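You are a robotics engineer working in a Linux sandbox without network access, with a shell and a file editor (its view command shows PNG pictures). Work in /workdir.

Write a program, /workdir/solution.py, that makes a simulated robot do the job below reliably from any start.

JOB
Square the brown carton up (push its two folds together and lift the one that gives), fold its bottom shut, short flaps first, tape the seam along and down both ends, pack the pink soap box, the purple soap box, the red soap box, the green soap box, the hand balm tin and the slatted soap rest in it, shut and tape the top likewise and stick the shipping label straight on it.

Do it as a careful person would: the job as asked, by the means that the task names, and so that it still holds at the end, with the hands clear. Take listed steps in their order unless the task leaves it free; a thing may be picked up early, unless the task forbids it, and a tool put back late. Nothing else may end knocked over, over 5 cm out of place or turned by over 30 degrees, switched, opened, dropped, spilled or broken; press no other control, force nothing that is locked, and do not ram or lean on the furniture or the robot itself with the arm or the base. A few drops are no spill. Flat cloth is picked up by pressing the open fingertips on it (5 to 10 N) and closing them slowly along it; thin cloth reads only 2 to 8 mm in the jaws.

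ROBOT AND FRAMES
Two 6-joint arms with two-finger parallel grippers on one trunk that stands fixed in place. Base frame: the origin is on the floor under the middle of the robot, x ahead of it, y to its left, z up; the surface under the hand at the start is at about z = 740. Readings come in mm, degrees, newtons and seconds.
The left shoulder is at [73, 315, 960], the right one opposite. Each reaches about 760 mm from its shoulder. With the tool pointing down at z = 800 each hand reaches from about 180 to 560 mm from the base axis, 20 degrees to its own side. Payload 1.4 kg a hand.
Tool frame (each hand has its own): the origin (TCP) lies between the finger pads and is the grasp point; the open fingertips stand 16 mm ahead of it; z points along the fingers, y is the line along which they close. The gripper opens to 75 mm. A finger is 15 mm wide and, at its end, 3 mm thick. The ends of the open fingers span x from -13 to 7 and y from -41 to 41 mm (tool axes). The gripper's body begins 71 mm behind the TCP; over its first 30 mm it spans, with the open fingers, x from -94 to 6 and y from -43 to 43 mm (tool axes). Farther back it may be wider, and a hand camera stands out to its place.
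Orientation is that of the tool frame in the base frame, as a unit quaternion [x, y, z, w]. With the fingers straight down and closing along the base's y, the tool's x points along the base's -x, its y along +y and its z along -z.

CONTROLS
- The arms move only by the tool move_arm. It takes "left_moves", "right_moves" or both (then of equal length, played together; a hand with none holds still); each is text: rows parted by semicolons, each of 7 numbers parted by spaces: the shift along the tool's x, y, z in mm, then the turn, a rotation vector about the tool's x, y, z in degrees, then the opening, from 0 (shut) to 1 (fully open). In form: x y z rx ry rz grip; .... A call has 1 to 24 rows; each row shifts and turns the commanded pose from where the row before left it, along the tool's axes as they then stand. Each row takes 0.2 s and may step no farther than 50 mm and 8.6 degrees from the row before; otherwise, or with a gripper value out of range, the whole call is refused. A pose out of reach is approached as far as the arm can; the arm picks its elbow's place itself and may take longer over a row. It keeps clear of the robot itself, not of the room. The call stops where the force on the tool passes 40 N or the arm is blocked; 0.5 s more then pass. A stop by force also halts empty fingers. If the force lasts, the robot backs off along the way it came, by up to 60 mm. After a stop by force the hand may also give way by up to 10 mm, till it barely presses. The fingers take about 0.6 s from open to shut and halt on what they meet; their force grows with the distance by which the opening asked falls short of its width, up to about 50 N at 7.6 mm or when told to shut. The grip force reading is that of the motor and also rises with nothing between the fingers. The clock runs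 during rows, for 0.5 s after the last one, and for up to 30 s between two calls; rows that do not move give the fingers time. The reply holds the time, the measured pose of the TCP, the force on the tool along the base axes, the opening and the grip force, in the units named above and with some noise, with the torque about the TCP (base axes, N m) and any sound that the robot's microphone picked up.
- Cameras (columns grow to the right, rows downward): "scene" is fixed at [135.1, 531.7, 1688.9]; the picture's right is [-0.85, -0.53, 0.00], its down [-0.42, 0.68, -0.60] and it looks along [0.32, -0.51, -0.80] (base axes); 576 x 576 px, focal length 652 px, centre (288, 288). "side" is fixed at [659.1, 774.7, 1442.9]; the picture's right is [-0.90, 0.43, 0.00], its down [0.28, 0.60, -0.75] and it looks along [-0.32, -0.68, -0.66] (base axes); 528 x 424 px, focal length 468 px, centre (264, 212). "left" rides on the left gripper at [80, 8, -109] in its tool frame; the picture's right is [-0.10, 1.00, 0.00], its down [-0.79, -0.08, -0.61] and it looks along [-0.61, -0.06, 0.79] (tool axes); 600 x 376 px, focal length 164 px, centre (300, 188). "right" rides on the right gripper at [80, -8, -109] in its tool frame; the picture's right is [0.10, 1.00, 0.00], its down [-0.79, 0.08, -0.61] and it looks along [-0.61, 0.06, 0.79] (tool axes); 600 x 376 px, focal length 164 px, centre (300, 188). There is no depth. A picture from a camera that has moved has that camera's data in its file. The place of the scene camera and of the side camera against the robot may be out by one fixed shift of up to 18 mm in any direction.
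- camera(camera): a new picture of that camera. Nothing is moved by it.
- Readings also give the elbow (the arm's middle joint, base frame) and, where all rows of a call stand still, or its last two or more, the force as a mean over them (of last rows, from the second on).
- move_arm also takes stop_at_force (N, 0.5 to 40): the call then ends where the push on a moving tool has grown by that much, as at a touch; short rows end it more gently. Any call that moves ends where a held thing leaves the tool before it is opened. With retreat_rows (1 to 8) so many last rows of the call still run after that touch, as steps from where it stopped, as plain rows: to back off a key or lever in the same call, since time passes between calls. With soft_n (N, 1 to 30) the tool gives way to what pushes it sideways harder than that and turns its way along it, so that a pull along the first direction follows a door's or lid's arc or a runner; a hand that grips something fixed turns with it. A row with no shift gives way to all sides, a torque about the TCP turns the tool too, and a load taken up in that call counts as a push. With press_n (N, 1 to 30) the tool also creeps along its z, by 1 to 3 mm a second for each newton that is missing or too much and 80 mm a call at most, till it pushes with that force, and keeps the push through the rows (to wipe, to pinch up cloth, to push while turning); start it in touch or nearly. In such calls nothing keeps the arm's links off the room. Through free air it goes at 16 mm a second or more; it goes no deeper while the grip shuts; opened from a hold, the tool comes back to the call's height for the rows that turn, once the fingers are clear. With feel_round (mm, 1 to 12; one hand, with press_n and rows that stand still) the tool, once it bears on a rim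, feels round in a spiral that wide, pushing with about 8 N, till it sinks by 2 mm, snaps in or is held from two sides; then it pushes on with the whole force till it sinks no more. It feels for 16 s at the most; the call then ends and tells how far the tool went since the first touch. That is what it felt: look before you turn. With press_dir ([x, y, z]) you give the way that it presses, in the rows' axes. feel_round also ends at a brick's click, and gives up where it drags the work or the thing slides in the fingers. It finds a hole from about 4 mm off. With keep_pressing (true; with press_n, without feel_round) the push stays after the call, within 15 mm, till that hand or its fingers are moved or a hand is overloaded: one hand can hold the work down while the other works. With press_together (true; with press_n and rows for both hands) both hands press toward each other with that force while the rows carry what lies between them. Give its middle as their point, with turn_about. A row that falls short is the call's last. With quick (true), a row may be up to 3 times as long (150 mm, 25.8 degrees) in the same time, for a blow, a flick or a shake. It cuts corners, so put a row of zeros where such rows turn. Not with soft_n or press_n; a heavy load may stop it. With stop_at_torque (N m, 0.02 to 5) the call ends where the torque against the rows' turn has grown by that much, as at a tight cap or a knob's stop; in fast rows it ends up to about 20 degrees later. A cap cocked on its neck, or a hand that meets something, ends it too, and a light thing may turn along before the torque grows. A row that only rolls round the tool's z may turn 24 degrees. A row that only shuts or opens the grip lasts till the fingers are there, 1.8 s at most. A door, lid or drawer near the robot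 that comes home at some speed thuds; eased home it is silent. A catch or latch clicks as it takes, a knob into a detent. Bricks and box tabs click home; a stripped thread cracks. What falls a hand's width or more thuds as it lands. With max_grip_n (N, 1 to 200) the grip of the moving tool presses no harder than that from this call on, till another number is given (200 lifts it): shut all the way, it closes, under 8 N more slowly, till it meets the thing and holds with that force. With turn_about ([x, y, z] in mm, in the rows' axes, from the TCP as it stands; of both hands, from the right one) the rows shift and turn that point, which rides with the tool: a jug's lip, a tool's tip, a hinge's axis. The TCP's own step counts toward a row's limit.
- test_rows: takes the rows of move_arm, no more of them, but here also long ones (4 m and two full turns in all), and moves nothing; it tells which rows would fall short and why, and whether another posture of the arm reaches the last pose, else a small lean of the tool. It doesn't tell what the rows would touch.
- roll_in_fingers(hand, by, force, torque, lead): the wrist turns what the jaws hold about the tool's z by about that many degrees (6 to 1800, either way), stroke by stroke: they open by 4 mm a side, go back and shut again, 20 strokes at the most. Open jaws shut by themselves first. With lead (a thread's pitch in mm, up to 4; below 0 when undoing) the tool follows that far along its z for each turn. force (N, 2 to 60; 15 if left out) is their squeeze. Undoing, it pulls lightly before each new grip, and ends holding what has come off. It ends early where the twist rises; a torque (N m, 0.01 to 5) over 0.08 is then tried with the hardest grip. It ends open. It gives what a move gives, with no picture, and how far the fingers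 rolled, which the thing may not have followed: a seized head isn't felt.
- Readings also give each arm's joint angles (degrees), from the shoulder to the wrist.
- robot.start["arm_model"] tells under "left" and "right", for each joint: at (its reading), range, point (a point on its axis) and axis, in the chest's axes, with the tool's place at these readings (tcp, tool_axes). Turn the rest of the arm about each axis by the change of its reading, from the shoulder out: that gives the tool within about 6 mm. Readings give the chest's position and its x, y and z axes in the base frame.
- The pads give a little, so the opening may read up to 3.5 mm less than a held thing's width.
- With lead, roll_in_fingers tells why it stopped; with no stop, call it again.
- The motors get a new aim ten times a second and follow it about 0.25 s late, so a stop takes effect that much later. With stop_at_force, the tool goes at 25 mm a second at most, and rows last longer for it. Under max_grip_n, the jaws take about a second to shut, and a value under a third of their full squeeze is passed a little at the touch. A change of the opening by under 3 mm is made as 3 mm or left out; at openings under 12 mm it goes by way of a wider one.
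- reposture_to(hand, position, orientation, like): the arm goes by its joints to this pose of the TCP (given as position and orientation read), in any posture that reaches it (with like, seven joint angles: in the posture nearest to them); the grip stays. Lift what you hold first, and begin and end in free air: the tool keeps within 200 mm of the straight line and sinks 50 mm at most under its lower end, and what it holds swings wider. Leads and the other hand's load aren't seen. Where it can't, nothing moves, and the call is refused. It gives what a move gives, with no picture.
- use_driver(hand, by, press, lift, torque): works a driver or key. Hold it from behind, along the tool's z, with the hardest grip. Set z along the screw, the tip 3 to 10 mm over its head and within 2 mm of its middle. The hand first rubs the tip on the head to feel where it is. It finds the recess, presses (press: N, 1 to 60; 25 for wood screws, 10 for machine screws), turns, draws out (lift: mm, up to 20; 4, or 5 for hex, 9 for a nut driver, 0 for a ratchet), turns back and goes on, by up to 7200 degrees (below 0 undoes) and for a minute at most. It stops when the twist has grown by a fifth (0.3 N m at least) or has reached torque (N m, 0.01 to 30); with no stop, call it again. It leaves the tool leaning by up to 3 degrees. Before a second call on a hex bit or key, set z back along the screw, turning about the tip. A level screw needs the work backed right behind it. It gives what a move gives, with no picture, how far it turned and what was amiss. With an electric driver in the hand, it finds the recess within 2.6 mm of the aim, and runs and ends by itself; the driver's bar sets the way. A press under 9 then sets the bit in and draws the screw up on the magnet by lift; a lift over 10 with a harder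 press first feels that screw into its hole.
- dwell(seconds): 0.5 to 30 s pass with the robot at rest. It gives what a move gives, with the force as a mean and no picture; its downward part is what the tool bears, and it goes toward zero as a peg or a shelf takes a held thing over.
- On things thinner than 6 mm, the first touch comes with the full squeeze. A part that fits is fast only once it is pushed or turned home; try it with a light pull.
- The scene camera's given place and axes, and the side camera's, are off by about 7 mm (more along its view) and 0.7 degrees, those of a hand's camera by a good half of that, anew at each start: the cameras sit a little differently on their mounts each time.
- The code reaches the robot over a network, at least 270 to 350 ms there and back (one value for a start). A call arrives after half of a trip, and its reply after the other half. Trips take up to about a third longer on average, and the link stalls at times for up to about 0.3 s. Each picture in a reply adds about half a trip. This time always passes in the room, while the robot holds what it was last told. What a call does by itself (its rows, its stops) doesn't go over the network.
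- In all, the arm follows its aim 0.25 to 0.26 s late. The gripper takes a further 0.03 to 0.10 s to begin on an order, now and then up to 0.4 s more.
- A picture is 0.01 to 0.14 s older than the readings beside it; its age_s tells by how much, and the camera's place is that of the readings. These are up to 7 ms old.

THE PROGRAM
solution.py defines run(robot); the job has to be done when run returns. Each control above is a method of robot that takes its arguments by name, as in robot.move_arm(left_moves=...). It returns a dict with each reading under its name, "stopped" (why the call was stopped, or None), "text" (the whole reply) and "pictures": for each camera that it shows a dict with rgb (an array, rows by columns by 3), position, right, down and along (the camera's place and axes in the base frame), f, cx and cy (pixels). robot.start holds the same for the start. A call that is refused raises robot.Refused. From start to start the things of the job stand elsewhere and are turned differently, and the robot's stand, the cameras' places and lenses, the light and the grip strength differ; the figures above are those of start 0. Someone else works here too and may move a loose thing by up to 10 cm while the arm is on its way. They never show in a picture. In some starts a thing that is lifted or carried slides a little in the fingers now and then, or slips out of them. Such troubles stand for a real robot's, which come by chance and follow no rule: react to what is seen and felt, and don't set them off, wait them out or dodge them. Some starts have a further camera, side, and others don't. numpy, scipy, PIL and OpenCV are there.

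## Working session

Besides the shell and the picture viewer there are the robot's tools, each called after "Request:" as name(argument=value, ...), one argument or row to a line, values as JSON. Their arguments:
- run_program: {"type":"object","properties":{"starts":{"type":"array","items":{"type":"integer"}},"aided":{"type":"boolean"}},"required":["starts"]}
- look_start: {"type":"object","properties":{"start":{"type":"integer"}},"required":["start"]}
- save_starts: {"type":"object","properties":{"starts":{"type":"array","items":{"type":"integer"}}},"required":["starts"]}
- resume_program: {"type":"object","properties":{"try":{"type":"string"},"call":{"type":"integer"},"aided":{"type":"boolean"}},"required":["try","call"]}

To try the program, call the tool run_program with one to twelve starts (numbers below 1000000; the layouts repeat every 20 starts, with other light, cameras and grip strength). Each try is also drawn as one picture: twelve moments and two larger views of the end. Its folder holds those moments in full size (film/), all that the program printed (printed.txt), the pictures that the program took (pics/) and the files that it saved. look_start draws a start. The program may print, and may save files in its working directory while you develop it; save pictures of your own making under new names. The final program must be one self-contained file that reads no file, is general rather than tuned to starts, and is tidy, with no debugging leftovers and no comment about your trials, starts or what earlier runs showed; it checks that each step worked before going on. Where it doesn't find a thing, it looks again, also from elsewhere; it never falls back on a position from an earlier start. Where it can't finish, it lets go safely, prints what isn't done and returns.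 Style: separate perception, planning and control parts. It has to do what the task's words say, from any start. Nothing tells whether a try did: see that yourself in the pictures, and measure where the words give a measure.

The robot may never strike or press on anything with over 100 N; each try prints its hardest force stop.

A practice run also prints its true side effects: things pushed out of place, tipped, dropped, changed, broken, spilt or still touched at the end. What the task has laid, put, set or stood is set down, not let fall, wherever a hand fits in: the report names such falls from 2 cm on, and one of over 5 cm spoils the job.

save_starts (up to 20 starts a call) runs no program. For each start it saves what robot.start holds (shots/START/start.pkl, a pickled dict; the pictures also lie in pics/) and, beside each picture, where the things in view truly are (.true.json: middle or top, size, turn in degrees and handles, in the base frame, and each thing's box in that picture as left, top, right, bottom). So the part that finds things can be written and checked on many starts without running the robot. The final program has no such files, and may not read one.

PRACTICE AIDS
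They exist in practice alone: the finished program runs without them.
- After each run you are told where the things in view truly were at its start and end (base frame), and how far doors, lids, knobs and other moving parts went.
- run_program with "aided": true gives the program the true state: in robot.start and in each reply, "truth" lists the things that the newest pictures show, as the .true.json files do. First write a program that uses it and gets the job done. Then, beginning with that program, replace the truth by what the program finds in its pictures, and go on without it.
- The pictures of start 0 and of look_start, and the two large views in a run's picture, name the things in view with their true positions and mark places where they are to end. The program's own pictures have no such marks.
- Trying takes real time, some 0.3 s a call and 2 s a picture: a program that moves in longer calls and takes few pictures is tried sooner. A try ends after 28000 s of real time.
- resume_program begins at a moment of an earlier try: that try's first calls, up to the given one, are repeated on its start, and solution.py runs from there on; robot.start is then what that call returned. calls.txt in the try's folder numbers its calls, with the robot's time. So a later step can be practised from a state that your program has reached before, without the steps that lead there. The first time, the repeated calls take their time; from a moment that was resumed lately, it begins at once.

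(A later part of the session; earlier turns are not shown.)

```bash
cd /workdir && cat src/g_poses.py
```

```text
# --------------------------------------------------------------------------------------
# Planning: how the hands take and push things
# --------------------------------------------------------------------------------------
FINGER_GIVE = 0.25  # mm for each newton by which a fingertip bends away unread
SQUEEZE = 28.0
PUSH_TIP = vec(-3, 0, FINGERTIP)


class FoldPush:
    """A fingertip at each fold of the lying carton: the shut left fingers, and the open right hand's outer finger."""

    OPENING = {"left": 0.0, "right": 50.0}
    TIP = {"left": vec(0, 0, FINGERTIP), "right": vec(7, -25, FINGERTIP)}

    def __init__(self, flat, along, tilt):
        self.place, self.tilt = flat @ Pose(along * X), tilt

    def left(self, y, z, force=0.0, lean=None):
        return self._pose("left", y - FINGER_GIVE * force, z, rot(X, -(lean or 20 + force / 3)), (0, -force, 0))

    def right(self, y, z, force=0.0, down=0.0):
        R = rot(X, 18) @ rot(Y, -np.interp(z, (60, 140), (self.tilt, 10)))
        return self._pose("right", y + FINGER_GIVE * force, z, R, (0, force, -down))

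    def tip(self, hand, pose):
        return self.place.inv().apply(pose.apply(self.TIP[hand]))

    def shear(self, left, right):
        """How far the carton is open between the hands in these poses."""
        span = self.tip("left", left)[1] - self.tip("right", right)[1]
        return math.degrees(math.acos(np.clip((span - 2 * FOLD_LEFT) / 160, -1, 1)))

    def _pose(self, hand, y, z, R, push):
        point = self.place(0, y, z)
        return under_load(hand, tip_pose(point, self.place.R @ R @ DOWN, self.TIP[hand]), (self.place.R @ push, point))


def right_fold(shear, below):
    """(y, z) of a point just below the fold that swings up as the carton opens."""
    return -2 - FOLD_LEFT - 160 * cos(shear), 160 * sin(shear) - below


def on_flat(flat, hand, z, push=(0, 0, 0)):
    """The shut fingers standing on the flat carton, toward this hand's fold."""
    point = flat(0, -80 + 125 * SIDE[hand], z)
    return under_load(hand, tip_pose(point, flat.R @ rot(Z, -20 * SIDE[hand]) @ DOWN, PUSH_TIP), (vec(*push), point))


def behind_flap(tube, gap, above=0.0):
    """The shut left fingers hanging behind the edge of the lying tube's upper flap."""
    return tip_pose(tube(-ON_FLAPS - 5 - gap, 0, 2 * HALF_WIDTH - 10 + above), tube.R @ rot(X, -12) @ rot(Z, -90) @ DOWN)


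def tumble_poses(hand, tube, goal, pitch, skew, along):
    """A pinch on the lying tube's upper near flap that stands it up at goal: the tool's poses, step by step."""
    lying = Pose(Z * (HALF_WIDTH + CARD / 2))
    R = rot(Z, -SIDE[hand] * skew) @ rot(X, 90 * SIDE[hand]) @ TOOL_AT_ZERO
    hold = tip_pose(vec(-LONG_HINGE - 40, along, HALF_WIDTH), R)
    poses = [(tube @ lying @ hold).turned(tube.R @ rot(Y, pitch) @ tube.R.T, (tube @ lying)(-LONG_HINGE - 50, 0, HALF_WIDTH))]
    for tilt, lift in ((pitch + 4, 4), (30, 14), (45, 21), (60, 26), (75, 28), (92, 28), (92, 0)):
        height = ON_FLAPS * sin(tilt) + (HALF_WIDTH + CARD / 2) * abs(cos(min(tilt, 90))) + lift
        poses.append(tube.toward(goal, min(1, (tilt - pitch) / (90 - pitch))) @ Pose(height * Z, rot(Y, tilt)) @ hold)
    return poses


def pinching(carton, which, angle, along, tilt, depth=35.0):
    """A pinch on a flap from its edge, this far along it, with the hand leaning toward that end."""
    flap = carton.flap(which, angle)
    return flap @ tip_pose(vec(0, along, FLAP - depth), rot(Z, -math.copysign(90, tilt)) @ rot(Y, -abs(tilt)) @ DOWN)


# The edge of a finger that can bear on a flap: the tip's two corners, then the hollow back up to the hand.
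FINGER_EDGE = np.array([(7, 0, 16)] + [(np.interp(z, (-55, -52, -46, -36, -25, -12, 2, 16),
                                                  (-94, -76, -58, -41, -29, -21, -16, -13)), 0, z)
                                       for z in np.linspace(16, -55, 40)])
OVERBEND = 160.0  # a short flap bent this far springs back to about level
SHORT_OF, LONG_OF = {"left": LEFT, "right": RIGHT}, {"left": FAR, "right": NEAR}


def against(flap, R, radius, gap):
    """The tool pose, turned as R, whose fingers bear on the flap's outer face with their tips this far from the crease."""
    edge = (FINGER_EDGE - PUSH_TIP) @ R.T @ flap.R
    nearest = edge[edge[:, 2] + radius <= FLAP + 1, 0].min()
    return tip_pose(flap(gap - nearest, 0, radius), R, PUSH_TIP)


def on_short_flap(carton, hand, angle, gap=0.0):
    """Over the full carton the left hand comes with the back of its fingers down, to go on to hold both flaps."""
    if carton.on_flaps:
        R = rot(X, -SIDE[hand] * np.interp(angle, (25, 80, 100, 160), (18, 38, 38, 15))) @ rot(Z, -SIDE[hand] * 90)
    elif hand == "left":
        R = rot(Y, -np.interp(angle, (30, 90), (25, 15))) @ rot(Z, 90) @ rot(Y, np.interp(angle, (20, 70), (30, 41)))
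    else:
        R = rot(Z, 90) @ rot(Y, -np.interp(angle, (25, 90), (20, 50)))
    return against(carton.flap(SHORT_OF[hand], angle), carton.place.R @ R @ DOWN, np.interp(angle, (90, 130), (66, 58)), gap)


def on_long_flap(carton, hand, angle, gap=0.0):
    ahead = np.interp(angle, (20, 80), (20, 10)) if hand == "left" else 0
    lean = np.interp(angle, (30, 65), (29, 45))
    R = rot(Z, -90) @ rot(Y, -ahead) @ rot(X, -SIDE[hand] * lean) @ rot(Z, -SIDE[hand] * 90)
    return against(carton.flap(LONG_OF[hand], angle), carton.place.R @ R @ DOWN, np.interp(angle, (50, 85), (64, 57)), gap)


def across_short_flaps(carton, y, height, lean, pushes=(0, 0), x=-17.0):
    """The left fingers' backs as a bar: the tips at y on one short flap, the roots on the other."""
    R = carton.place.R @ rot(Y, -12) @ rot(Z, 90) @ rot(Y, lean) @ DOWN
    tip, root = (carton.place(x, y + back, carton.short_hinge + height) for back in (0, 106))
    return under_load("left", tip_pose(tip, R, (-13, 0, FINGERTIP)), (-pushes[0] * Z, tip), (-pushes[1] * Z, root))


def far_flap_pinch(carton, angle):
    return pinching(carton, FAR, angle, -85, -52, 38)


def near_flap_pinch(carton, angle):
    return pinching(carton, NEAR, angle, -35, -30, 38)


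def astride_seam(carton, height, push=0.0):
    """The left fingertips on both long flaps, toward the end where the tape arrives last."""
    point = carton.place(0, 55, carton.top + height)
    R = carton.place.R @ rot(X, -30) @ rot(Z, -90) @ DOWN
    return under_load("left", tip_pose(point, R, (7, 0, FINGERTIP)), (-push * Z, point))


def beside_seam(carton, height, push=0.0):
    """The left fingertips on one long flap, out of the gun's way."""
    point = carton.place(60, 30, carton.top + height)
    R = carton.place.R @ rot(Y, 35) @ rot(X, -10) @ rot(Z, -90) @ DOWN
    return under_load("left", tip_pose(point, R, (7, 0, FINGERTIP)), (-push * Z, point))


# The right hand's two holds on the gun's handle: the one that reaches it where it is kept, and the one for taping.
CARRY_HOLD = Pose((20, 0, -4), DOWN)
TAPING_HOLD = Pose((45, 0, -4), rot(Y, -15) @ np.diag([1.0, -1, -1]))
GUN_LIFT = 165.0  # so high that the gun's head passes over the feeder even if it droops from the fingers
GUN_BALLS = np.array([(-45, 0, 0, 18), (-15, 0, 0, 18), (232, -31, 0, 30), (205, -15, 0, 34), (130, 25, 0, 36)]
                     + [(*(ROLL[:2] + 34 * vec(cos(a), sin(a))), z, 20) for a in range(0, 360, 45) for z in (-9, 9)], float)


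def with_gun(gun, hold, push=(0, 0, 0)):
    """What the right hand aims at to hold the gun in this pose, with the roller pushing."""
    return under_load("right", gun @ hold, (GUN_WEIGHT * Z, gun.apply(GUN_MASS_CENTRE)), (vec(*push), gun.apply(ROLLER)))


def gun_on(carton, y, height, tilt, x=0.0):
    """The gun head down, its roller across the seam at y and this high over the top, its handle tilted forward."""
    R = carton.place.R @ rot(X, -tilt) @ np.c_[-Z, -Y, -X]
    return Pose(carton.place(x, y, carton.top + height) - R @ ROLLER, R)


def clamping(hand, axis, gap=0.0, force=0.0):
    """The shut fingers on this hand's long wall, where the x axis of axis passes through the carton."""
    R = rot(X, -40) @ rot(Z, 180) if hand == "left" else np.eye(3)
    R = R @ rot(Y, 45) @ TOOL_AT_ZERO @ rot(Z, -80 * SIDE[hand])
    point = axis(SIDE[hand] * (HALF_WIDTH + CARD / 2 + gap), 0, 0)
    return under_load(hand, tip_pose(point, axis.R @ R, PUSH_TIP), (-SIDE[hand] * force * axis.R[:, 0], point))


def quarter_turn(carton, turned):
    """The way of the clamping axis that rolls the carton over its far lower edge. The carton hinges freely on the
    fingertips, so they take it where it will hang nearly as it is to stand, lift it past the tipping point and set it down."""
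    y, z = carton.hangs_from
    ahead = y + carton.ends[0]
    start = carton.place @ Pose((0, y, z))
    top = turned.place @ Pose((0, 70, math.hypot(ahead, z) + 13))
    end = turned.place @ Pose((0, turned.ends[1] - z, ahead + 1))
    return [start, start.toward(top, 0.15).shifted(8 * Z), top, top.toward(end, 0.8), end]


def beside_wall(carton, hand, gap, height):
    """The shut fingers at this hand's long wall, where a push turns the carton to the left."""
    point = carton.place(SIDE[hand] * (HALF_WIDTH + 12 + gap), 30 + 50 * SIDE[hand], height)
    return tip_pose(point, rot(Z, heading(point - arm_base(hand))) @ rot(Y, -18) @ DOWN, PUSH_TIP)


PACKING_LEAN, STACK_AT, STACK_GRIP, ITEM_OPENING = 29.0, 47.0, 8.0, 72.0


def holding(name, turn, lean=PACKING_LEAN, slant=0.0, along=0.0, height=None):
    """The left hand's hold on one of the goods, and the grasp that leads to it, both seen from the spot under it.
    A grasp slanted across the thing reaches farther; the thing comes straight between the pads as they close."""
    level = height - 22 if height else 3.5 + GOODS[name][2] / 5
    tips = vec((STACK_GRIP * lean / PACKING_LEAN + along) * ("tin" not in name), 0, level + 0.35 * abs(slant))
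    return [upright((0, 0, 0), turn) @ tip_pose(tips, rot(X, aslant) @ rot(Y, -lean) @ DOWN) for aslant in (0, slant)]


def tipping(name, pose, hold, spot, side):
    """The left hand's way that sets a thing held on edge down at spot, tipped so far to one side that it falls flat.
    Gives where it will lie, too."""
    stood, height = footing(name, pose)
    edge, thing = spot(0, side * GOODS[name][2] / 2, 1), spot @ stood.inv() @ pose
    tipped = (thing @ hold).turned(spot.R @ rot(X, -48 * side) @ spot.R.T, edge)
    way = [(tipped @ Pose(-60 * Z)).shifted(40 * Z), tipped @ Pose(-15 * Z), tipped]
    return upright(edge + spot.R @ (0, side * height / 2, -1), spot.yaw + 90 * (height > GOODS[name][1] + 5)), way


def in_carton(carton, name, end, floor, above=0.0):
    """The left hand bringing a thing down onto the stack at this end, leaning away from the robot as it rises."""
    hold = upright((-3, end * (STACK_AT + STACK_GRIP * ("tin" in name)), floor + above), 90 * end) @ holding(name, 0)[0]
    lean = np.interp(floor + above, (0, 40, 70, 195), (7, 3, 3, 20))
    return carton.place @ hold.turned(rot(Y, -lean), hold(0, 0, FINGERTIP))


def load_balls(name):
    """Balls that cover a thing that is carried, in its own frame."""
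    if name not in GOODS:
        return GUN_BALLS if name == "gun" else np.array([(-17, 0, 0, 40), (23, 0, -8, 40)], float)
    length, width, height = GOODS[name]
    return np.array([(x * (length - height) / 2, y * (width - height) / 2, height / 2, 0.6 * height)
                     for x in (-1, 0, 1) for y in (-1, 1)])


def label_pinch(label, tilt, skew, depth=11.0):
    """The right fingers over and under the label's free end."""
    R = rot(Y, tilt) @ rot(Z, skew) @ rot(X, 90) @ TOOL_AT_ZERO
    return label @ tip_pose(vec(depth - LABEL_SIZE[0] / 2, 0, 0), R, PUSH_TIP)


def label_spot(carton, side):
    """The label's place on top of the carton: along the seam, its free end toward the right hand."""
    return carton.place @ upright((30 * side, 0, carton.top), -90)


def on_label(spot, x, y, height, push=0.0):
    point = spot(x, y, height)
    R = rot(Z, -60) @ rot(Y, -25) @ DOWN
    return under_load("left", tip_pose(point, R, (7, 0, FINGERTIP)), (-push * Z, point))


# --------------------------------------------------------------------------------------
# Planning: where on the bench to do each step
# --------------------------------------------------------------------------------------
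class Planner:
    """Picks places and holds that leave the joints and the other things the most room.
    A move is (hand, pose, opening) and maybe the balls of what the hand holds."""

    def __init__(self, arms, room):
        self.arms, self.room = arms, room

    def ease(self, moves, obstacles, floor=-np.inf, sweep=()):
        """1 where there is ample room for all moves and for the balls of sweep, below 0 where there is none."""
        worst = min(1.0, obstacles.gap(sweep) / 15) if len(sweep) else 1.0
        for hand, pose, opening, *held in moves:
            if worst <= floor:
                break
            worst = min(worst, self.arms[hand].margin(pose) / 12)
            if worst > floor:
                worst = min(worst, obstacles.gap(np.vstack([arm_balls(hand, pose, opening), placed(pose, held)])) / 20)
        return worst

    def best(self, options, moves, but=("carton",), cost=lambda option: 0.0, sweep=lambda option: ()):
        """The option whose ease is greatest once its cost is taken off, and that ease."""
        obstacles = self.room.obstacles("table", *but)
        chosen, merit = None, -np.inf
        for option in sorted(options, key=cost):
            if 1 - cost(option) <= merit:
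                break
            rating = self.ease(moves(option), obstacles, merit + cost(option), sweep(option)) - cost(option)
            if rating > merit:
                chosen, merit = option, rating
        return chosen, merit + cost(chosen)

    def place(self, usual, span, turns, moves, sweep, step=15.0):
        """The easiest place near the usual one."""
        line = np.arange(-span, span + 0.1, step)
        options = [upright(usual.p + (x, y, 0), usual.yaw + turn) for x in line for y in line for turn in turns]
        return self.best(options, moves, sweep=sweep, cost=lambda place: apart(place, usual) / 400)[0]

    def look_pose(self, hand, target, distance, elevation, other_arm, bearing=45.0, roll=0.0):
        """A pose from which the hand's camera sees the target past the fingers, about as asked if it can."""
        def pose(option):
            aside, rise, rolled, farther = option
            facing = rot(Z, -SIDE[hand] * (bearing + aside)) @ rot(Y, min(elevation + rise, 90) - 90)
            R = facing @ rot(Z, roll + rolled) @ rot(Y, 10) @ DOWN
            return Pose(target + facing @ Z * (distance + farther) - R @ self.arms[hand].mount.p, R)

        options = [option for option in itertools.product(range(-75, 76, 15), (-20, -10, 0, 10), (-30, 0, 30), (-40, 0, 60))
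                   if ball_gap(placed(pose(option), (0, 0, -70, 110)), other_arm) > 20]
        option, _ = self.best(options, lambda o: [(hand, pose(o), 0)], but=(),
                              cost=lambda o: abs(o[0]) / 200 + abs(o[1]) / 80 + abs(o[2]) / 300 + abs(o[3]) / 400)
        return pose(option)

    def fold_push(self, flat):
        option, ease = self.best(itertools.product(range(-36, 37, 12), (0, 10, 20, 28)),
                                 lambda o: fold_moves(FoldPush(flat, *o)),
                                 cost=lambda o: abs(o[0]) / 200 + abs(o[1] - 15) / 150)
        return FoldPush(flat, *option), ease

    def opening_place(self, flat):
        """Where the flat carton is best opened: where it lies, if there is room at its folds and toward the robot."""
        def sweep(place):
            return placed(place, [(x, y, 5, 0) for x in (-ON_FLAPS, 0, ON_FLAPS) for y in (FOLD_LEFT, -80, FOLD_RIGHT)])

        if flat.p[0] > 352 and abs(flat.yaw) < 20 and self.fold_push(flat)[1] > 0.1:
            return flat
        options = [upright((x, y, TABLE), yaw) for x in (368, 385, 400) for y in range(-60, 181, 10) for yaw in range(-9, 7, 3)]
        return self.best(options, lambda place: fold_moves(FoldPush(place, 0, 10)), sweep=sweep,
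                         cost=lambda place: apart(place, flat) / 500)[0]

    def tumble(self, tube, goal):
        """The hand and its poses for standing the tube up, and their ease."""
        def poses(option):
            way = tumble_poses(option[0], tube, goal, *option[1:])
            return [way[0] @ Pose(-80 * Z), *way, way[-1] @ Pose(-80 * Z)]

        options = itertools.product(HANDS, (6, 12, 18, 24), (20, 30, 40), (-20, 0, 20))
        option, ease = self.best(options, lambda o: ((o[0], pose, 40) for pose in poses(o)),
                                 cost=lambda o: o[1] / 60 + abs(o[3]) / 200)
        return option[0], poses(option), ease

    def taping_place(self, carton):
        return self.place(upright((415, -25, TABLE), 65), 75, range(-15, 16, 5),
                          lambda place: taping_moves(carton.at(place)), footprint)

    def folding_place(self, carton):
        return self.place(upright((375, 0, TABLE), -12 if carton.on_flaps else -24), 75, range(-18, 25, 6),
                          lambda place: folding_moves(carton.at(place)), footprint)

    def regrasp_place(self):
        """Where on its board the gun can be laid for the hand to change its hold, out of the carton's way."""
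        board = self.room.poses["tool board"]
        options = [upright(board(x, y, BOARD + GUN_HALF), yaw) @ Pose(-ROLL)
                   for x in range(-120, 121, 15) for y in range(-84, 85, 14) for yaw in range(-125, -54, 10)]

        def moves(gun):
            return (("right", (gun @ hold).shifted(up * Z), 65) for up in (0, GUN_LIFT) for hold in (TAPING_HOLD, CARRY_HOLD))

        return self.best(options, moves, but=("gun", "tool board"),
                         sweep=lambda gun: np.vstack([placed(gun.shifted(up * Z), GUN_BALLS) for up in (0, 40)]),
                         cost=lambda gun: max(0, gun(-57, 0, 0)[1] + 260) / 200 + abs(gun.yaw + 90) / 200)

    def turning_place(self, carton, turned):
        """Where the clamped carton is set down after a quarter turn."""
        def standing(middle):
            return turned.at(middle @ Pose(Y * (turned.ends[0] - turned.ends[1]) / 2))

        def moves(middle):
            *_, top, _, end = quarter_turn(carton, standing(middle))
            for hand, (axis, gap) in itertools.product(HANDS, ((top, 0), (end, 0), (end.shifted(40 * Z), 50))):
                yield hand, clamping(hand, axis, gap), 0

        return standing(self.place(upright((395, 0, TABLE), 68), 75, range(-15, 16, 5), moves, footprint)).place

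    def pick(self, name, leans=(PACKING_LEAN,), slants=(0, -7, 7), alongs=(0,)):
        """The left hand's hold and grasp on one of the goods where it is, both in its own frame, and their ease."""
        pose = self.room.poses[name]
        spot, height = footing(name, pose)

        def holds(option):
            return [spot @ hold for hold in holding(name, *option, height * on_edge(pose))]

        turns = range(0, 360, 15) if "tin" in name and not on_edge(pose) else (0, 180)
        option, ease = self.best(itertools.product(turns, leans, slants, alongs), lambda o: over_item(holds(o)[1]),
                                 but=(name, "goods board"),
                                 cost=lambda o: abs(wrap(spot.yaw + o[0] + 10)) / 1000 + abs(o[2]) / 25 + abs(o[3]) / 50)
        return *(pose.inv() @ hold for hold in holds(option)), ease

    def sight_height(self, grasp, point):
        """From how high above a grasp the left camera sees round the point, past the robot's own body."""
        body = Solids(self.room.solids["robot"])
        for height in range(34, 200, 25):
            eye = grasp.shifted(height * Z).apply(self.arms["left"].mount.p)
            if body.hits(eye, np.array([point - eye, point - eye - 35 * X])).min() > 1:
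                break
        return height

    def stack_height(self, carton, end, but):
        """How high over the table the next of the goods will lie at this end of the carton."""
        return max(self.room.floor_under(carton.place(x - 3, y + end * STACK_AT, 0), but)
                   for x in (-20, 0, 20) for y in (-25, 0, 25)) - TABLE

    def tipping_place(self, name, hold):
        """A free place on the table to tip over a thing that is held on edge: where it will lie, and the hand's way."""
        def tipped(option):
            return tipping(name, self.room.poses[name], hold, upright((*option[:2], TABLE), option[2]), option[3])

        options = itertools.product(range(300, 541, 40), range(150, 601, 40), range(0, 360, 30), (-1, 1))
        option, _ = self.best(options, lambda o: [("left", pose, 50) for pose in tipped(o)[1]], but=(name,),
                              sweep=lambda o: placed(tipped(o)[0], load_balls(name) + (0, 0, 0, 20)),
                              cost=lambda o: math.dist(o[:2], (400, 330)) / 600)
        return tipped(option)

    def relay_place(self, name, hold):
        """A free place on the table for a thing in this hold, from where it can be taken as packing needs."""
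        turn = 180 * (abs(wrap(hold.yaw - 180)) > 90) if "tin" not in name else hold.yaw - 180
        options = [upright((x, y, TABLE), yaw - turn) for x in range(300, 541, 30) for y in range(150, 601, 30)
                   for yaw in range(-60, 61, 20)]
        return self.best(options, lambda place: (*over_item(place @ hold), *over_item(place @ holding(name, turn)[0])),
                         but=(name,), sweep=lambda place: placed(place, load_balls(name)),
                         cost=lambda place: np.linalg.norm(place.p - self.room.poses[name].p) / 1000)[0]

    def labelling(self, carton, yaws=range(120, 161, 5)):
        """To which of the yaws the carton is to be turned, on which side of the seam the label goes, and the pinch's tilt and skew."""
        def moves(option):
            yaw, side, tilt, skew = option
            turned = carton.at(upright(carton.place.p, yaw))
            spot = label_spot(turned, side)
            for label, depth in ((self.room.poses["feeder"], 11), (self.room.poses["feeder"], -25), (spot, 11),
                                 (spot.shifted(50 * Z), -70)):
                yield "right", label_pinch(label, tilt, skew, depth), 20
            yield "left", on_label(spot, 35, 0, 0), 0
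            for hand in HANDS:
                yield hand, beside_wall(turned, hand, 10, turned.top - 25), 0

        options = itertools.product(yaws, (-1, 1), (25, 30, 35), (0, 8, 16))
        return self.best(options, moves, but=("carton", "feeder"),
                         cost=lambda o: abs(o[0] - carton.place.yaw) / 300 + (o[2] - 25) / 100 + o[3] / 100)


def sidestep(flat):
    """How far the carton is pushed to the right as it opens, to bring it to the middle of the bench."""
    return float(np.clip(flat.p[1], 50, 130))


def footprint(place, radius=143.0):
    """Balls round all that the standing carton may sweep as it turns."""
    return np.array([(*(place.p + (radius * cos(a), radius * sin(a), 3)), 0) for a in range(0, 360, 20)])


def over_item(grasp):
    return [("left", grasp.shifted(up * Z), ITEM_OPENING) for up in (0, 60)]


def fold_moves(push):
    yield "right", push.right(FOLD_RIGHT - 9, 0), 50
    yield "right", push.right(FOLD_RIGHT, 5, SQUEEZE), 50
    yield "left", push.left(FOLD_LEFT + 9, 0, lean=8), 0
    yield "left", push.left(FOLD_LEFT - 12, 0), 0
    yield "right", push.right(*right_fold(92, 10)).shifted(-sidestep(push.place) * Y), 50


def folding_moves(carton):
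    yield "right", far_flap_pinch(carton, 60), 0
    for hand in HANDS:
        for angle, gap in ((0, 40), (45, -10), (92, -5), (OVERBEND if carton.on_flaps else 92, -5)):
            yield hand, on_short_flap(carton, hand, angle, gap), 20
    yield "right", far_flap_pinch(carton, 0) @ Pose(-50 * Z), 45
    yield "right", far_flap_pinch(carton, 0), 45
    yield "left", near_flap_pinch(carton, 0) @ Pose(-50 * Z), 45
    yield "left", near_flap_pinch(carton, 0), 45
    if not carton.on_flaps:
        yield "left", across_short_flaps(carton, -50, 0, 38, (4, 4)), 0
        yield from packing_moves(carton)


def packing_moves(carton):
    for end, above in itertools.product((1, -1), (0, 70, 205)):
        yield "left", in_carton(carton, "pink soap box", end, 7, above), 66


def taping_moves(carton):
    held = placed(TAPING_HOLD.inv(), GUN_BALLS)
    for y, height, tilt in ((-150, -42, 0), (-154, 42, 0), (122, -20, 49), (122, -46, 50), (130, 10, 43), (150, -45, 25)):
        yield "right", with_gun(gun_on(carton, y, height, tilt), TAPING_HOLD), HANDLE_WIDTH, *held
    for angle in (0, 35):
        yield "left", near_flap_pinch(carton, angle), 0
    for hand in HANDS:
        for angle, gap in ((15, 40), (55, -10), (94, -5)):
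            yield hand, on_long_flap(carton, hand, angle, gap), 50
    yield "left", astride_seam(carton, 60), 68
    yield "left", astride_seam(carton, 0, 24), 35
    yield "left", beside_seam(carton, 0, 22), 0
```

```bash
cd /workdir && cat src/k_steps.py
```

```text
def take_gun(cell, hold):
    arms, cell.sought = cell.arms, "gun"
    near = (cell.room.poses["gun"] @ hold).shifted(50 * Z)
    cell.travel("right", near.shifted(60 * Z), 65)
    cell.confirm("gun", cell.finder("gun"), ["right"])
    gun = cell.room.poses["gun"]
    lower_fingers(arms, "right", gun @ hold, 45)
    cell.pinch("right", "gun's handle", HANDLE_WIDTH - 4.5, HANDLE_WIDTH + 2)
    hold = Pose(gun.inv().apply(arms.pose("right").p) * (1, 0, 1), hold.R)
    cell.hold("right", "gun", hold)
    arms.go("right", [with_gun(gun.shifted(up * Z), hold) for up in (0, 30, GUN_LIFT)], step=22)


def lower_fingers(arms, hand, grasp, height):
    """Lowers open fingers round a thing, making up for what the soft arm misses just above it."""
    arms.go(hand, grasp.shifted(height * Z), step=20)
    aim = grasp.shifted(grasp.p + height * Z - arms.pose(hand).p)
    arms.go(hand, [aim.shifted(height * Z), aim], stop_at_force=10)
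    if arms.pose(hand).p[2] > grasp.p[2] + 7:
        raise Trouble("the fingers came down on something")


def bring_gun(cell, gun):
    cell.travel("right", gun @ cell.holds["right"][1])


def lay_gun(cell, gun):
    arms, (_, hold) = cell.arms, cell.holds["right"]
    bring_gun(cell, gun.shifted(GUN_LIFT * Z))
    arms.go("right", with_gun(gun.shifted(15 * Z), hold), step=25)
    arms.go("right", [with_gun(gun, hold), gun @ hold], step=7)
    cell.release("right", 65, gun)
    arms.go("right", (gun @ hold).shifted(110 * Z))
    cell.confirm("gun", cell.finder("gun"), ["right"])


def fetch_gun(cell):
    """Lays the gun crosswise on its board, where the hand can take it head down."""
    place, ease = cell.plan.regrasp_place()
    log("   regrasp at", fp(place), f"{ease:.2f}")  #DEV
    take_gun(cell, CARRY_HOLD)
    lay_gun(cell, place)


def return_gun(cell):
    if apart(cell.room.poses["gun"], cell.gun_home) > 25:
        take_gun(cell, CARRY_HOLD)
        lay_gun(cell, cell.gun_home)


TAIL = 43.0  # how far the tape goes down each end


class Roller:
    """Leads the gun's roller over the carton, and steers it back whenever it has left the seam.
    A point of its way is (y, height over the top, tilt, push along the seam, push upward)."""

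    def __init__(self, cell):
        self.cell, self.aside, self.higher = cell, 0.0, 0.0

    def run(self, *way, step=8.0):
        """Gives the y and the height that the roller has got to."""
        arms, carton, (_, hold) = self.cell.arms, self.cell.carton, self.cell.holds["right"]
        arms.go("right", [with_gun(gun_on(carton, y, height + self.higher, tilt, self.aside), hold,
                                   carton.place.R @ (0, ahead, up)) for y, height, tilt, ahead, up in way], step=step, turn=4)
        astray, y, height = (carton.place.inv() @ arms.pose("right") @ hold.inv()).apply(ROLLER)
        self.aside = float(np.clip(self.aside - 0.7 * astray, -15, 15))
        log_gun(self.cell, np.array(way[-1]))  #DEV
        return y, height - carton.top

    def hover(self, y, height):
        self.higher += height - self.run((y, height, 0, 0, 0), step=20)[1]

    def urge(self, point, nudge, arrived):
        """Runs to the point, and on by nudges (y, height) till the roller, which trails far behind, has arrived."""
        for count in range(5):
            if arrived(*self.run(vec(*point) + count * vec(*nudge, 0, 0, 0))):
                return
        raise Trouble("the roller is stuck")


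def hold_flaps_shut(cell):
    carton = cell.carton
    cell.travel("left", astride_seam(carton, 90), 72)
    cell.arms.go("left", [astride_seam(carton, *press) for press in ((50, 0), (25, 10), (0, 18))], step=10)
    cell.arms.go("left", astride_seam(carton, 0, 24), 35)
    log("   holds at", carton.place.inv().apply(cell.arms.pose("left")(7, 0, FINGERTIP)) - carton.top * Z); truth(cell, "shut")  #DEV


def start_tape(arms, roller):
    """Presses the tape's end on the wall and rolls upward, till the tape is heard coming off the roll."""
    for push in (6.5, 8.5, 10.5):
        roller.hover(-150, -TAIL)
        roller.run((-150, -TAIL, 0, 0, 0), (-129, -TAIL, 0, 0, 0), (-129, -TAIL, 0, push, 0))
        arms.heard.clear()
        roller.run((-129, -23, 0, push - 0.5, 2), (-129, -15, 0, 5, 2), step=6)
        if arms.heard[-1:] == ["rip"]:
            return
        roller.run((-150, -15, 0, 0, 0))
    raise Trouble("the tape doesn't stick")


def tape_over_top(cell, roller):
    """Round the first edge and along the seam. The left hand makes way once the tape holds the flaps."""
    arms, carton = cell.arms, cell.carton
    roller.run((-129, -3, 0, 2.5, 2), (-128, 8, 0, 1.2, 2))
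    roller.urge((-125, 18, 0, 1, 2), (0, 6), lambda y, height: height > 13)
    roller.urge((-104, 15, 0, 1.5, -3), (8, 1), lambda y, height: y > -108)
    roller.run((-90, 14, 0, 1.5, -8), (-65, 14, 1, 1.5, -8), step=10)
    roller.urge((-34, 14, 3, 1.5, -8), (8, 0), lambda y, height: y > -45)
    arms.go("left", [astride_seam(carton, 0), astride_seam(carton, 30)], step=15)
    arms.go("left", beside_seam(carton, 30), 0)
    arms.go("left", [beside_seam(carton, 0), beside_seam(carton, 0, 22)], step=10)
    for y, tilt in ((5, 17), (45, 30), (90, 42)):
        roller.run((y, 14, tilt, 1.5, -8), step=12)


def tape_down_end(arms, roller):
    """Round the last edge and down the wall, with the gun tilted so far that its blade stays clear."""
    roller.higher = 0.0
    roller.urge((122, 13, 43, 1.5, -3), (7, 0), lambda y, height: y > 127 or height < 3)
    _, height = roller.run((126, -6, 45, 0, -2), (118, -18, 49, -3, -2))
    if height > -5 or "snap" in arms.heard:
        raise Trouble("the tape didn't get round the last edge")
    roller.higher = max(0.0, -19 - height)
    arms.heard.clear()
    roller.urge((115, -TAIL, 50, -5, -1.5), (0, -4), lambda y, height: height < 4 - TAIL)
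    if height > 10 - TAIL and ("snap" in arms.heard or "rip" not in arms.heard):
        raise Trouble("the tape didn't go down the end in one strip")


def cut_tape(arms, roller):
    """Tips the gun back till its blade meets the wall, and takes it away."""
    for tilt, push in ((36, 4), (29, 5), (22, 6)):
        if arms.heard[-1:] != ["snap"]:
            roller.run((115, -TAIL - 2, tilt, -push, 0))
    roller.run((150, -TAIL, 25, 0, 0), step=25)


def sight_gun(cell):
    """Holds the gun up at the start of the seam, and sees with the other hand how it sits in the fingers."""
    arms, (_, hold) = cell.arms, cell.holds["right"]
    for _ in range(2):
        gun = gun_on(cell.carton, -154, 42, 0)
        bring_gun(cell, gun)
        cell.travel("left", cell.plan.look_pose("left", gun(170, 0, 0), 290, 15, cell.balls("right"),
                                                80 - cell.carton.place.yaw, 75), 0)
        (view,) = cell.confirm("carton", cell.note_standing, ["left"])
        seen, sure = find_held_gun(view, arms.pose("right") @ hold.inv(), hold.p, cell.carton)
        log_gun(cell, f"seen {cell.carton.place.shifted(Z * cell.carton.top).inv().apply(seen.apply(ROLLER))} sure {sure:.2f}")  #DEV
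        if sure < 0.25:
            raise Trouble("the gun can't be made out in the fingers")
        hold = seen.inv() @ arms.pose("right")
        cell.hold("right", "gun", hold)
        if apart(seen, gun) < 30:
            return


def run_tape(cell):
    arms, roller = cell.arms, Roller(cell)
    take_gun(cell, TAPING_HOLD)
    sight_gun(cell)
    hold_flaps_shut(cell)
    start_tape(arms, roller)
    arms.heard.clear()
    tape_over_top(cell, roller)
    tape_down_end(arms, roller)
    cut_tape(arms, roller)
    cell.carton.taped = True
    arms.go("left", [beside_seam(cell.carton, 0), beside_seam(cell.carton, 45)], step=25)
    cell.set_standing(cell.carton.at(flaps=SHUT))
    cell.park("left")
    lay_gun(cell, cell.room.poses["gun"])


def tape_seam(cell):
    """Runs one strip of tape up one end, along the seam and down the other end, while the left hand holds the flaps."""
    if not cell.carton.taped:
        run_tape(cell)
    views = cell.look_at_carton()
    log("   tape", np.round(tape_contrast(views, cell.carton) * 100))  #DEV
    if min(cell.carton.flaps[:2]) < 72 or tape_contrast(views, cell.carton).min() < 0.15:
        cell.carton.taped = False
        raise Trouble("the tape doesn't cover the seam")


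def roll_over(cell, turned):
    """Clamps the carton between two fingertips and rolls it a quarter turn, so that it stands like turned."""
    def clamp(axes, gap=0.0, force=0.0, **pace):
        cell.arms.move({hand: [clamping(hand, axis, gap, force) for axis in axes] for hand in HANDS}, **pace)

    turned = turned.at(cell.plan.turning_place(cell.carton, turned))
    log("   turning place", fp(turned.place))  #DEV
    for hand in HANDS:
        cell.travel(hand, clamping(hand, quarter_turn(cell.carton, turned)[0].shifted(40 * Z), 50), 0)
    cell.confirm("carton", cell.note_standing, HANDS)
    way = quarter_turn(cell.carton, turned)
    unturned = cell.carton.at(turned.place @ Pose(Y * (70 - cell.carton.hangs_from[0])))
    cell.carton_may_be = [turned, unturned]
    clamp(way[:1], gap=20)
    for force in (0, 8):
        clamp(way[:1], force=force, step=10)
    log("   clamped", *[way[0].inv().apply(cell.arms.tip(hand)) for hand in HANDS]); truth(cell, "clamped")  #DEV
    clamp(way[1:-1], force=8, step=11)
    log("   turned", *[way[-1].inv().apply(cell.arms.tip(hand)) for hand in HANDS]); truth(cell, "turned")  #DEV
    clamp(way[-1:], force=8, step=6)
    for gap in (3, 25):
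        clamp(way[-1:], gap, step=10)
    clamp([way[-1].shifted(40 * Z)], 50)
    cell.set_standing(turned)
    cell.look_at_carton(unturned)
    if type(cell.carton) is not type(turned):
        raise Trouble("the carton didn't roll over")


def turn_on_end(cell):
    if cell.carton.on_flaps:
        roll_over(cell, CartonOnEnd(Pose()))


def turn_top_up(cell):
    if isinstance(cell.carton, CartonOnEnd):
        roll_over(cell, Carton(Pose(), on_flaps=False))


def move_to_fold(cell):
    goal = cell.plan.folding_place(cell.carton)
    log("   folding place", fp(goal))  #DEV
    carry(cell, goal)
    let_go_of_flap(cell, "left", near_flap_pinch(cell.carton, 0))
    cell.look_at_carton()


def find_goods(cell):
    board = cell.room.poses["goods board"]
    cell.park("right")
    views = [cell.look(board(x, 0, BOARD), ["left"], 250, 75)[0] for x in (-70, 70)]
    cell.room.remove("goods")
    for name in GOODS:
        cell.room.poses[name] = board.shifted(BOARD * Z)
        if not cell.finder(name)(views, 160):
            cell.look_for_thing(name)


def pick_up(cell, name, hold, grasp):
    """Takes one of the goods by a grasp that leads to hold, both given in its own frame."""
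    arms, poses, cell.sought = cell.arms, cell.room.poses, name
    width = GOODS[name][2 if on_edge(poses[name]) else 1]
    height = cell.plan.sight_height(poses[name] @ grasp, poses[name].p)
    cell.travel("left", (poses[name] @ grasp).shifted(max(height, 70) * Z), ITEM_OPENING)
    arms.go("left", (poses[name] @ grasp).shifted(height * Z), step=20)
    cell.confirm(name, cell.finder(name), ["left"])
    lower_fingers(arms, "left", poses[name] @ grasp, 34)
    cell.pinch("left", name, width - 5, width + 7, force=10)
    cell.hold("left", name, hold)
    arms.go("left", (poses[name] @ grasp).shifted(60 * Z), step=20)


def put_down(cell, way, place):
    """Brings what the left hand holds down along way to place, and goes back up empty."""
    arms, (name, _) = cell.arms, cell.holds["left"]
    arms.go("left", way[1:-1], step=25)
    arms.go("left", way[-1], step=6)
    if cell.has_lost("left"):
        raise Trouble(f"the {name} slipped away")
    cell.release("left", cell.gripped["left"] + 12, place)
    arms.go("left", way[-2::-1], step=30)


def set_aside(cell):
    """Lays what the left hand holds flat on a free place, from where it can be taken as packing needs."""
    name, hold = cell.holds["left"]
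    if on_edge(cell.room.poses[name]):
        place, way = cell.plan.tipping_place(name, hold)
        cell.travel("left", way[0])
        put_down(cell, way, place)
        cell.look_for_thing(name)
    else:
        place = cell.plan.relay_place(name, hold)
        way = [(place @ hold).shifted(up * Z) for up in (70, 12, 0)]
        cell.travel("left", way[0])
        put_down(cell, way, place)


def take_for_packing(cell, name):
    """Picks one of the goods up. If it can't be taken as packing needs, it is first set down elsewhere."""
    for enough in (0.25, 0, -0.2):
        hold, grasp, ease = cell.plan.pick(name)
        log("   pick", name, f"{ease:.2f}")  #DEV
        if ease > enough and not on_edge(cell.room.poses[name]):
            return pick_up(cell, name, hold, grasp)
        hold, grasp, ease = cell.plan.pick(name, (-10, 0, 10, 20, PACKING_LEAN), (0, -9, 9, -18, 18), (0, -22, 22))
        if ease < -0.7:
            break
        pick_up(cell, name, hold, grasp)
        set_aside(cell)
    raise Trouble(f"the {name} is out of reach")


def pack(cell, name):
    """Sets one of the goods on the lower of two stacks in the carton, which the other hand's camera watches."""
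    def way():
        return [in_carton(cell.carton, name, end, floor, above) for above in (*np.linspace(212 - floor, 12, 6), 1)]

    room = cell.room
    if not cell.carton.holds(name, room.poses[name]):
        make_room(cell, packing_moves, move_to_fold)
        cell.travel("right", cell.plan.look_pose("right", cell.carton.place(0, 0, 80), 400, 35, cell.balls("left"), 80), 0)
        floor, end = min((cell.plan.stack_height(cell.carton, end, name), end) for end in (-1, 1))
        take_for_packing(cell, name)
        cell.travel("left", way()[0])
        cell.confirm("carton", cell.note_standing, HANDS)
        put_down(cell, way(), cell.carton.place @ upright((-3, end * STACK_AT, floor), 90))
        if not cell.finder(name)([cell.view("left")], 30, POSSIBLE):
            cell.look_for_thing(name)
        if not cell.carton.holds(name, room.poses[name]):
            raise Trouble(f"the {name} isn't in the carton")
    cell.carton.contents[name] = cell.carton.place.inv() @ room.poses[name]


def packing(name):
    def step(cell):
        pack(cell, name)

    step.__name__ = "pack the " + name
    return step


def turn_to_label(cell):
    """Pushes the shut carton round, till the right hand can bring the label in along its seam."""
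    arms, carton = cell.arms, cell.carton
    (yaw, *_), ease = cell.plan.labelling(carton)
    log("   label plan", yaw, _, f"{ease:.2f}")  #DEV
    for hand in HANDS:
        cell.travel(hand, beside_wall(carton, hand, 14, carton.top + 50), 0)
    cell.confirm("carton", cell.note_standing, HANDS)
    turned = [carton.at(upright(carton.place.p, part)) for part in np.linspace(carton.place.yaw, yaw, 7)]
    cell.carton_may_be = turned[3::3]
    arms.move({hand: beside_wall(carton, hand, 14, carton.top - 25) for hand in HANDS}, step=20)
    arms.move({hand: [beside_wall(each, hand, -4, carton.top - 25) for each in turned] for hand in HANDS}, step=12)
    arms.move({hand: [beside_wall(turned[-1], hand, 14, carton.top + up) for up in (-25, 40)] for hand in HANDS}, step=20)
    cell.set_standing(turned[-1])
    cell.look_at_carton()


def peel_label(cell, tilt, skew):
    arms = cell.arms
    cell.look_for_thing("feeder", POSSIBLE)
    label = cell.room.poses["feeder"]
    cell.travel("right", label_pinch(label, tilt, skew, -30), 30)
    arms.approach("right", label_pinch(label, tilt, skew, -10), label_pinch(label, tilt, skew), step=10)
    cell.pinch("right", "label", -1, 2.5)
    cell.hold("right", "label", label_pinch(Pose(), tilt, skew))
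    log_label(cell, "pinched", label)  #DEV
    arms.go("right", [label_pinch(label.shifted(up * Z), tilt, skew, depth) for up, depth in ((10, 3), (30, -27))], step=7)
    arms.go("right", label_pinch(label.shifted(90 * Z), tilt, skew, -47), step=20)


def lay_label(cell, side):
    """Brings the label over the carton, presses its far half on with the left fingers, and lets go of the near one."""
    arms, (_, hold) = cell.arms, cell.holds["right"]
    spot = label_spot(cell.carton, side)
    cell.travel("right", spot.shifted(80 * Z) @ hold)
    cell.travel("left", on_label(spot, 85, 0, 110), 0)
    cell.confirm("carton", cell.note_standing, HANDS)
    spot = label_spot(cell.carton, side)
    arms.go("right", [spot.shifted(up * Z) @ hold for up in (40, 7)], step=10)
    log_label(cell, "down", spot)  #DEV
    arms.go("left", on_label(spot, 35, 0, 50))
    arms.go("left", [on_label(spot, 35, 0, 0), on_label(spot, 35, 0, 0, 8)], step=10)
    cell.release("right", 14, spot)
    holding_pose = arms.aim("right")
    arms.go("right", [holding_pose.shifted(spot.R @ away) for away in ((-15, 0, 3), (-40, 0, 10))], step=6)
    arms.go("right", holding_pose.shifted(spot.R @ (-90, 0, 50)), step=20)
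    arms.go("left", [on_label(spot, 35, 0, 0), on_label(spot, 35, 0, 20)], step=15)


def press_label(cell):
    arms, spot = cell.arms, cell.room.poses["label"]
    for x in (0, -40):
        arms.go("left", [on_label(spot, x, 0, *press) for press in ((20, 0), (0, 0), (0, 8), (0, 0), (20, 0))], step=15)
    arms.go("left", on_label(spot, -40, 0, 70))
    log_label(cell, "end", spot)  #DEV


def stick_label(cell):
    if "label" not in cell.room.solids:
        if not cell.holds["right"] and cell.plan.labelling(cell.carton, [cell.carton.place.yaw])[1] < -0.2:
            turn_to_label(cell)
        (_, side, tilt, skew), _ = cell.plan.labelling(cell.carton, [cell.carton.place.yaw])
        if not cell.holds["right"]:
            peel_label(cell, tilt, skew)
        lay_label(cell, side)
        press_label(cell)
    views = cell.look_at_carton()
    cell.park(*HANDS)
    if not cell.finder("label")(views, NEARBY) and not cell.finder("label")(views, 135):
        cell.room.remove("label")
        raise Trouble("the label isn't on the carton")
    if abs(wrap(cell.room.poses["label"].yaw - cell.carton.place.yaw, 90)) > 5:
        print("The label isn't straight.")
```

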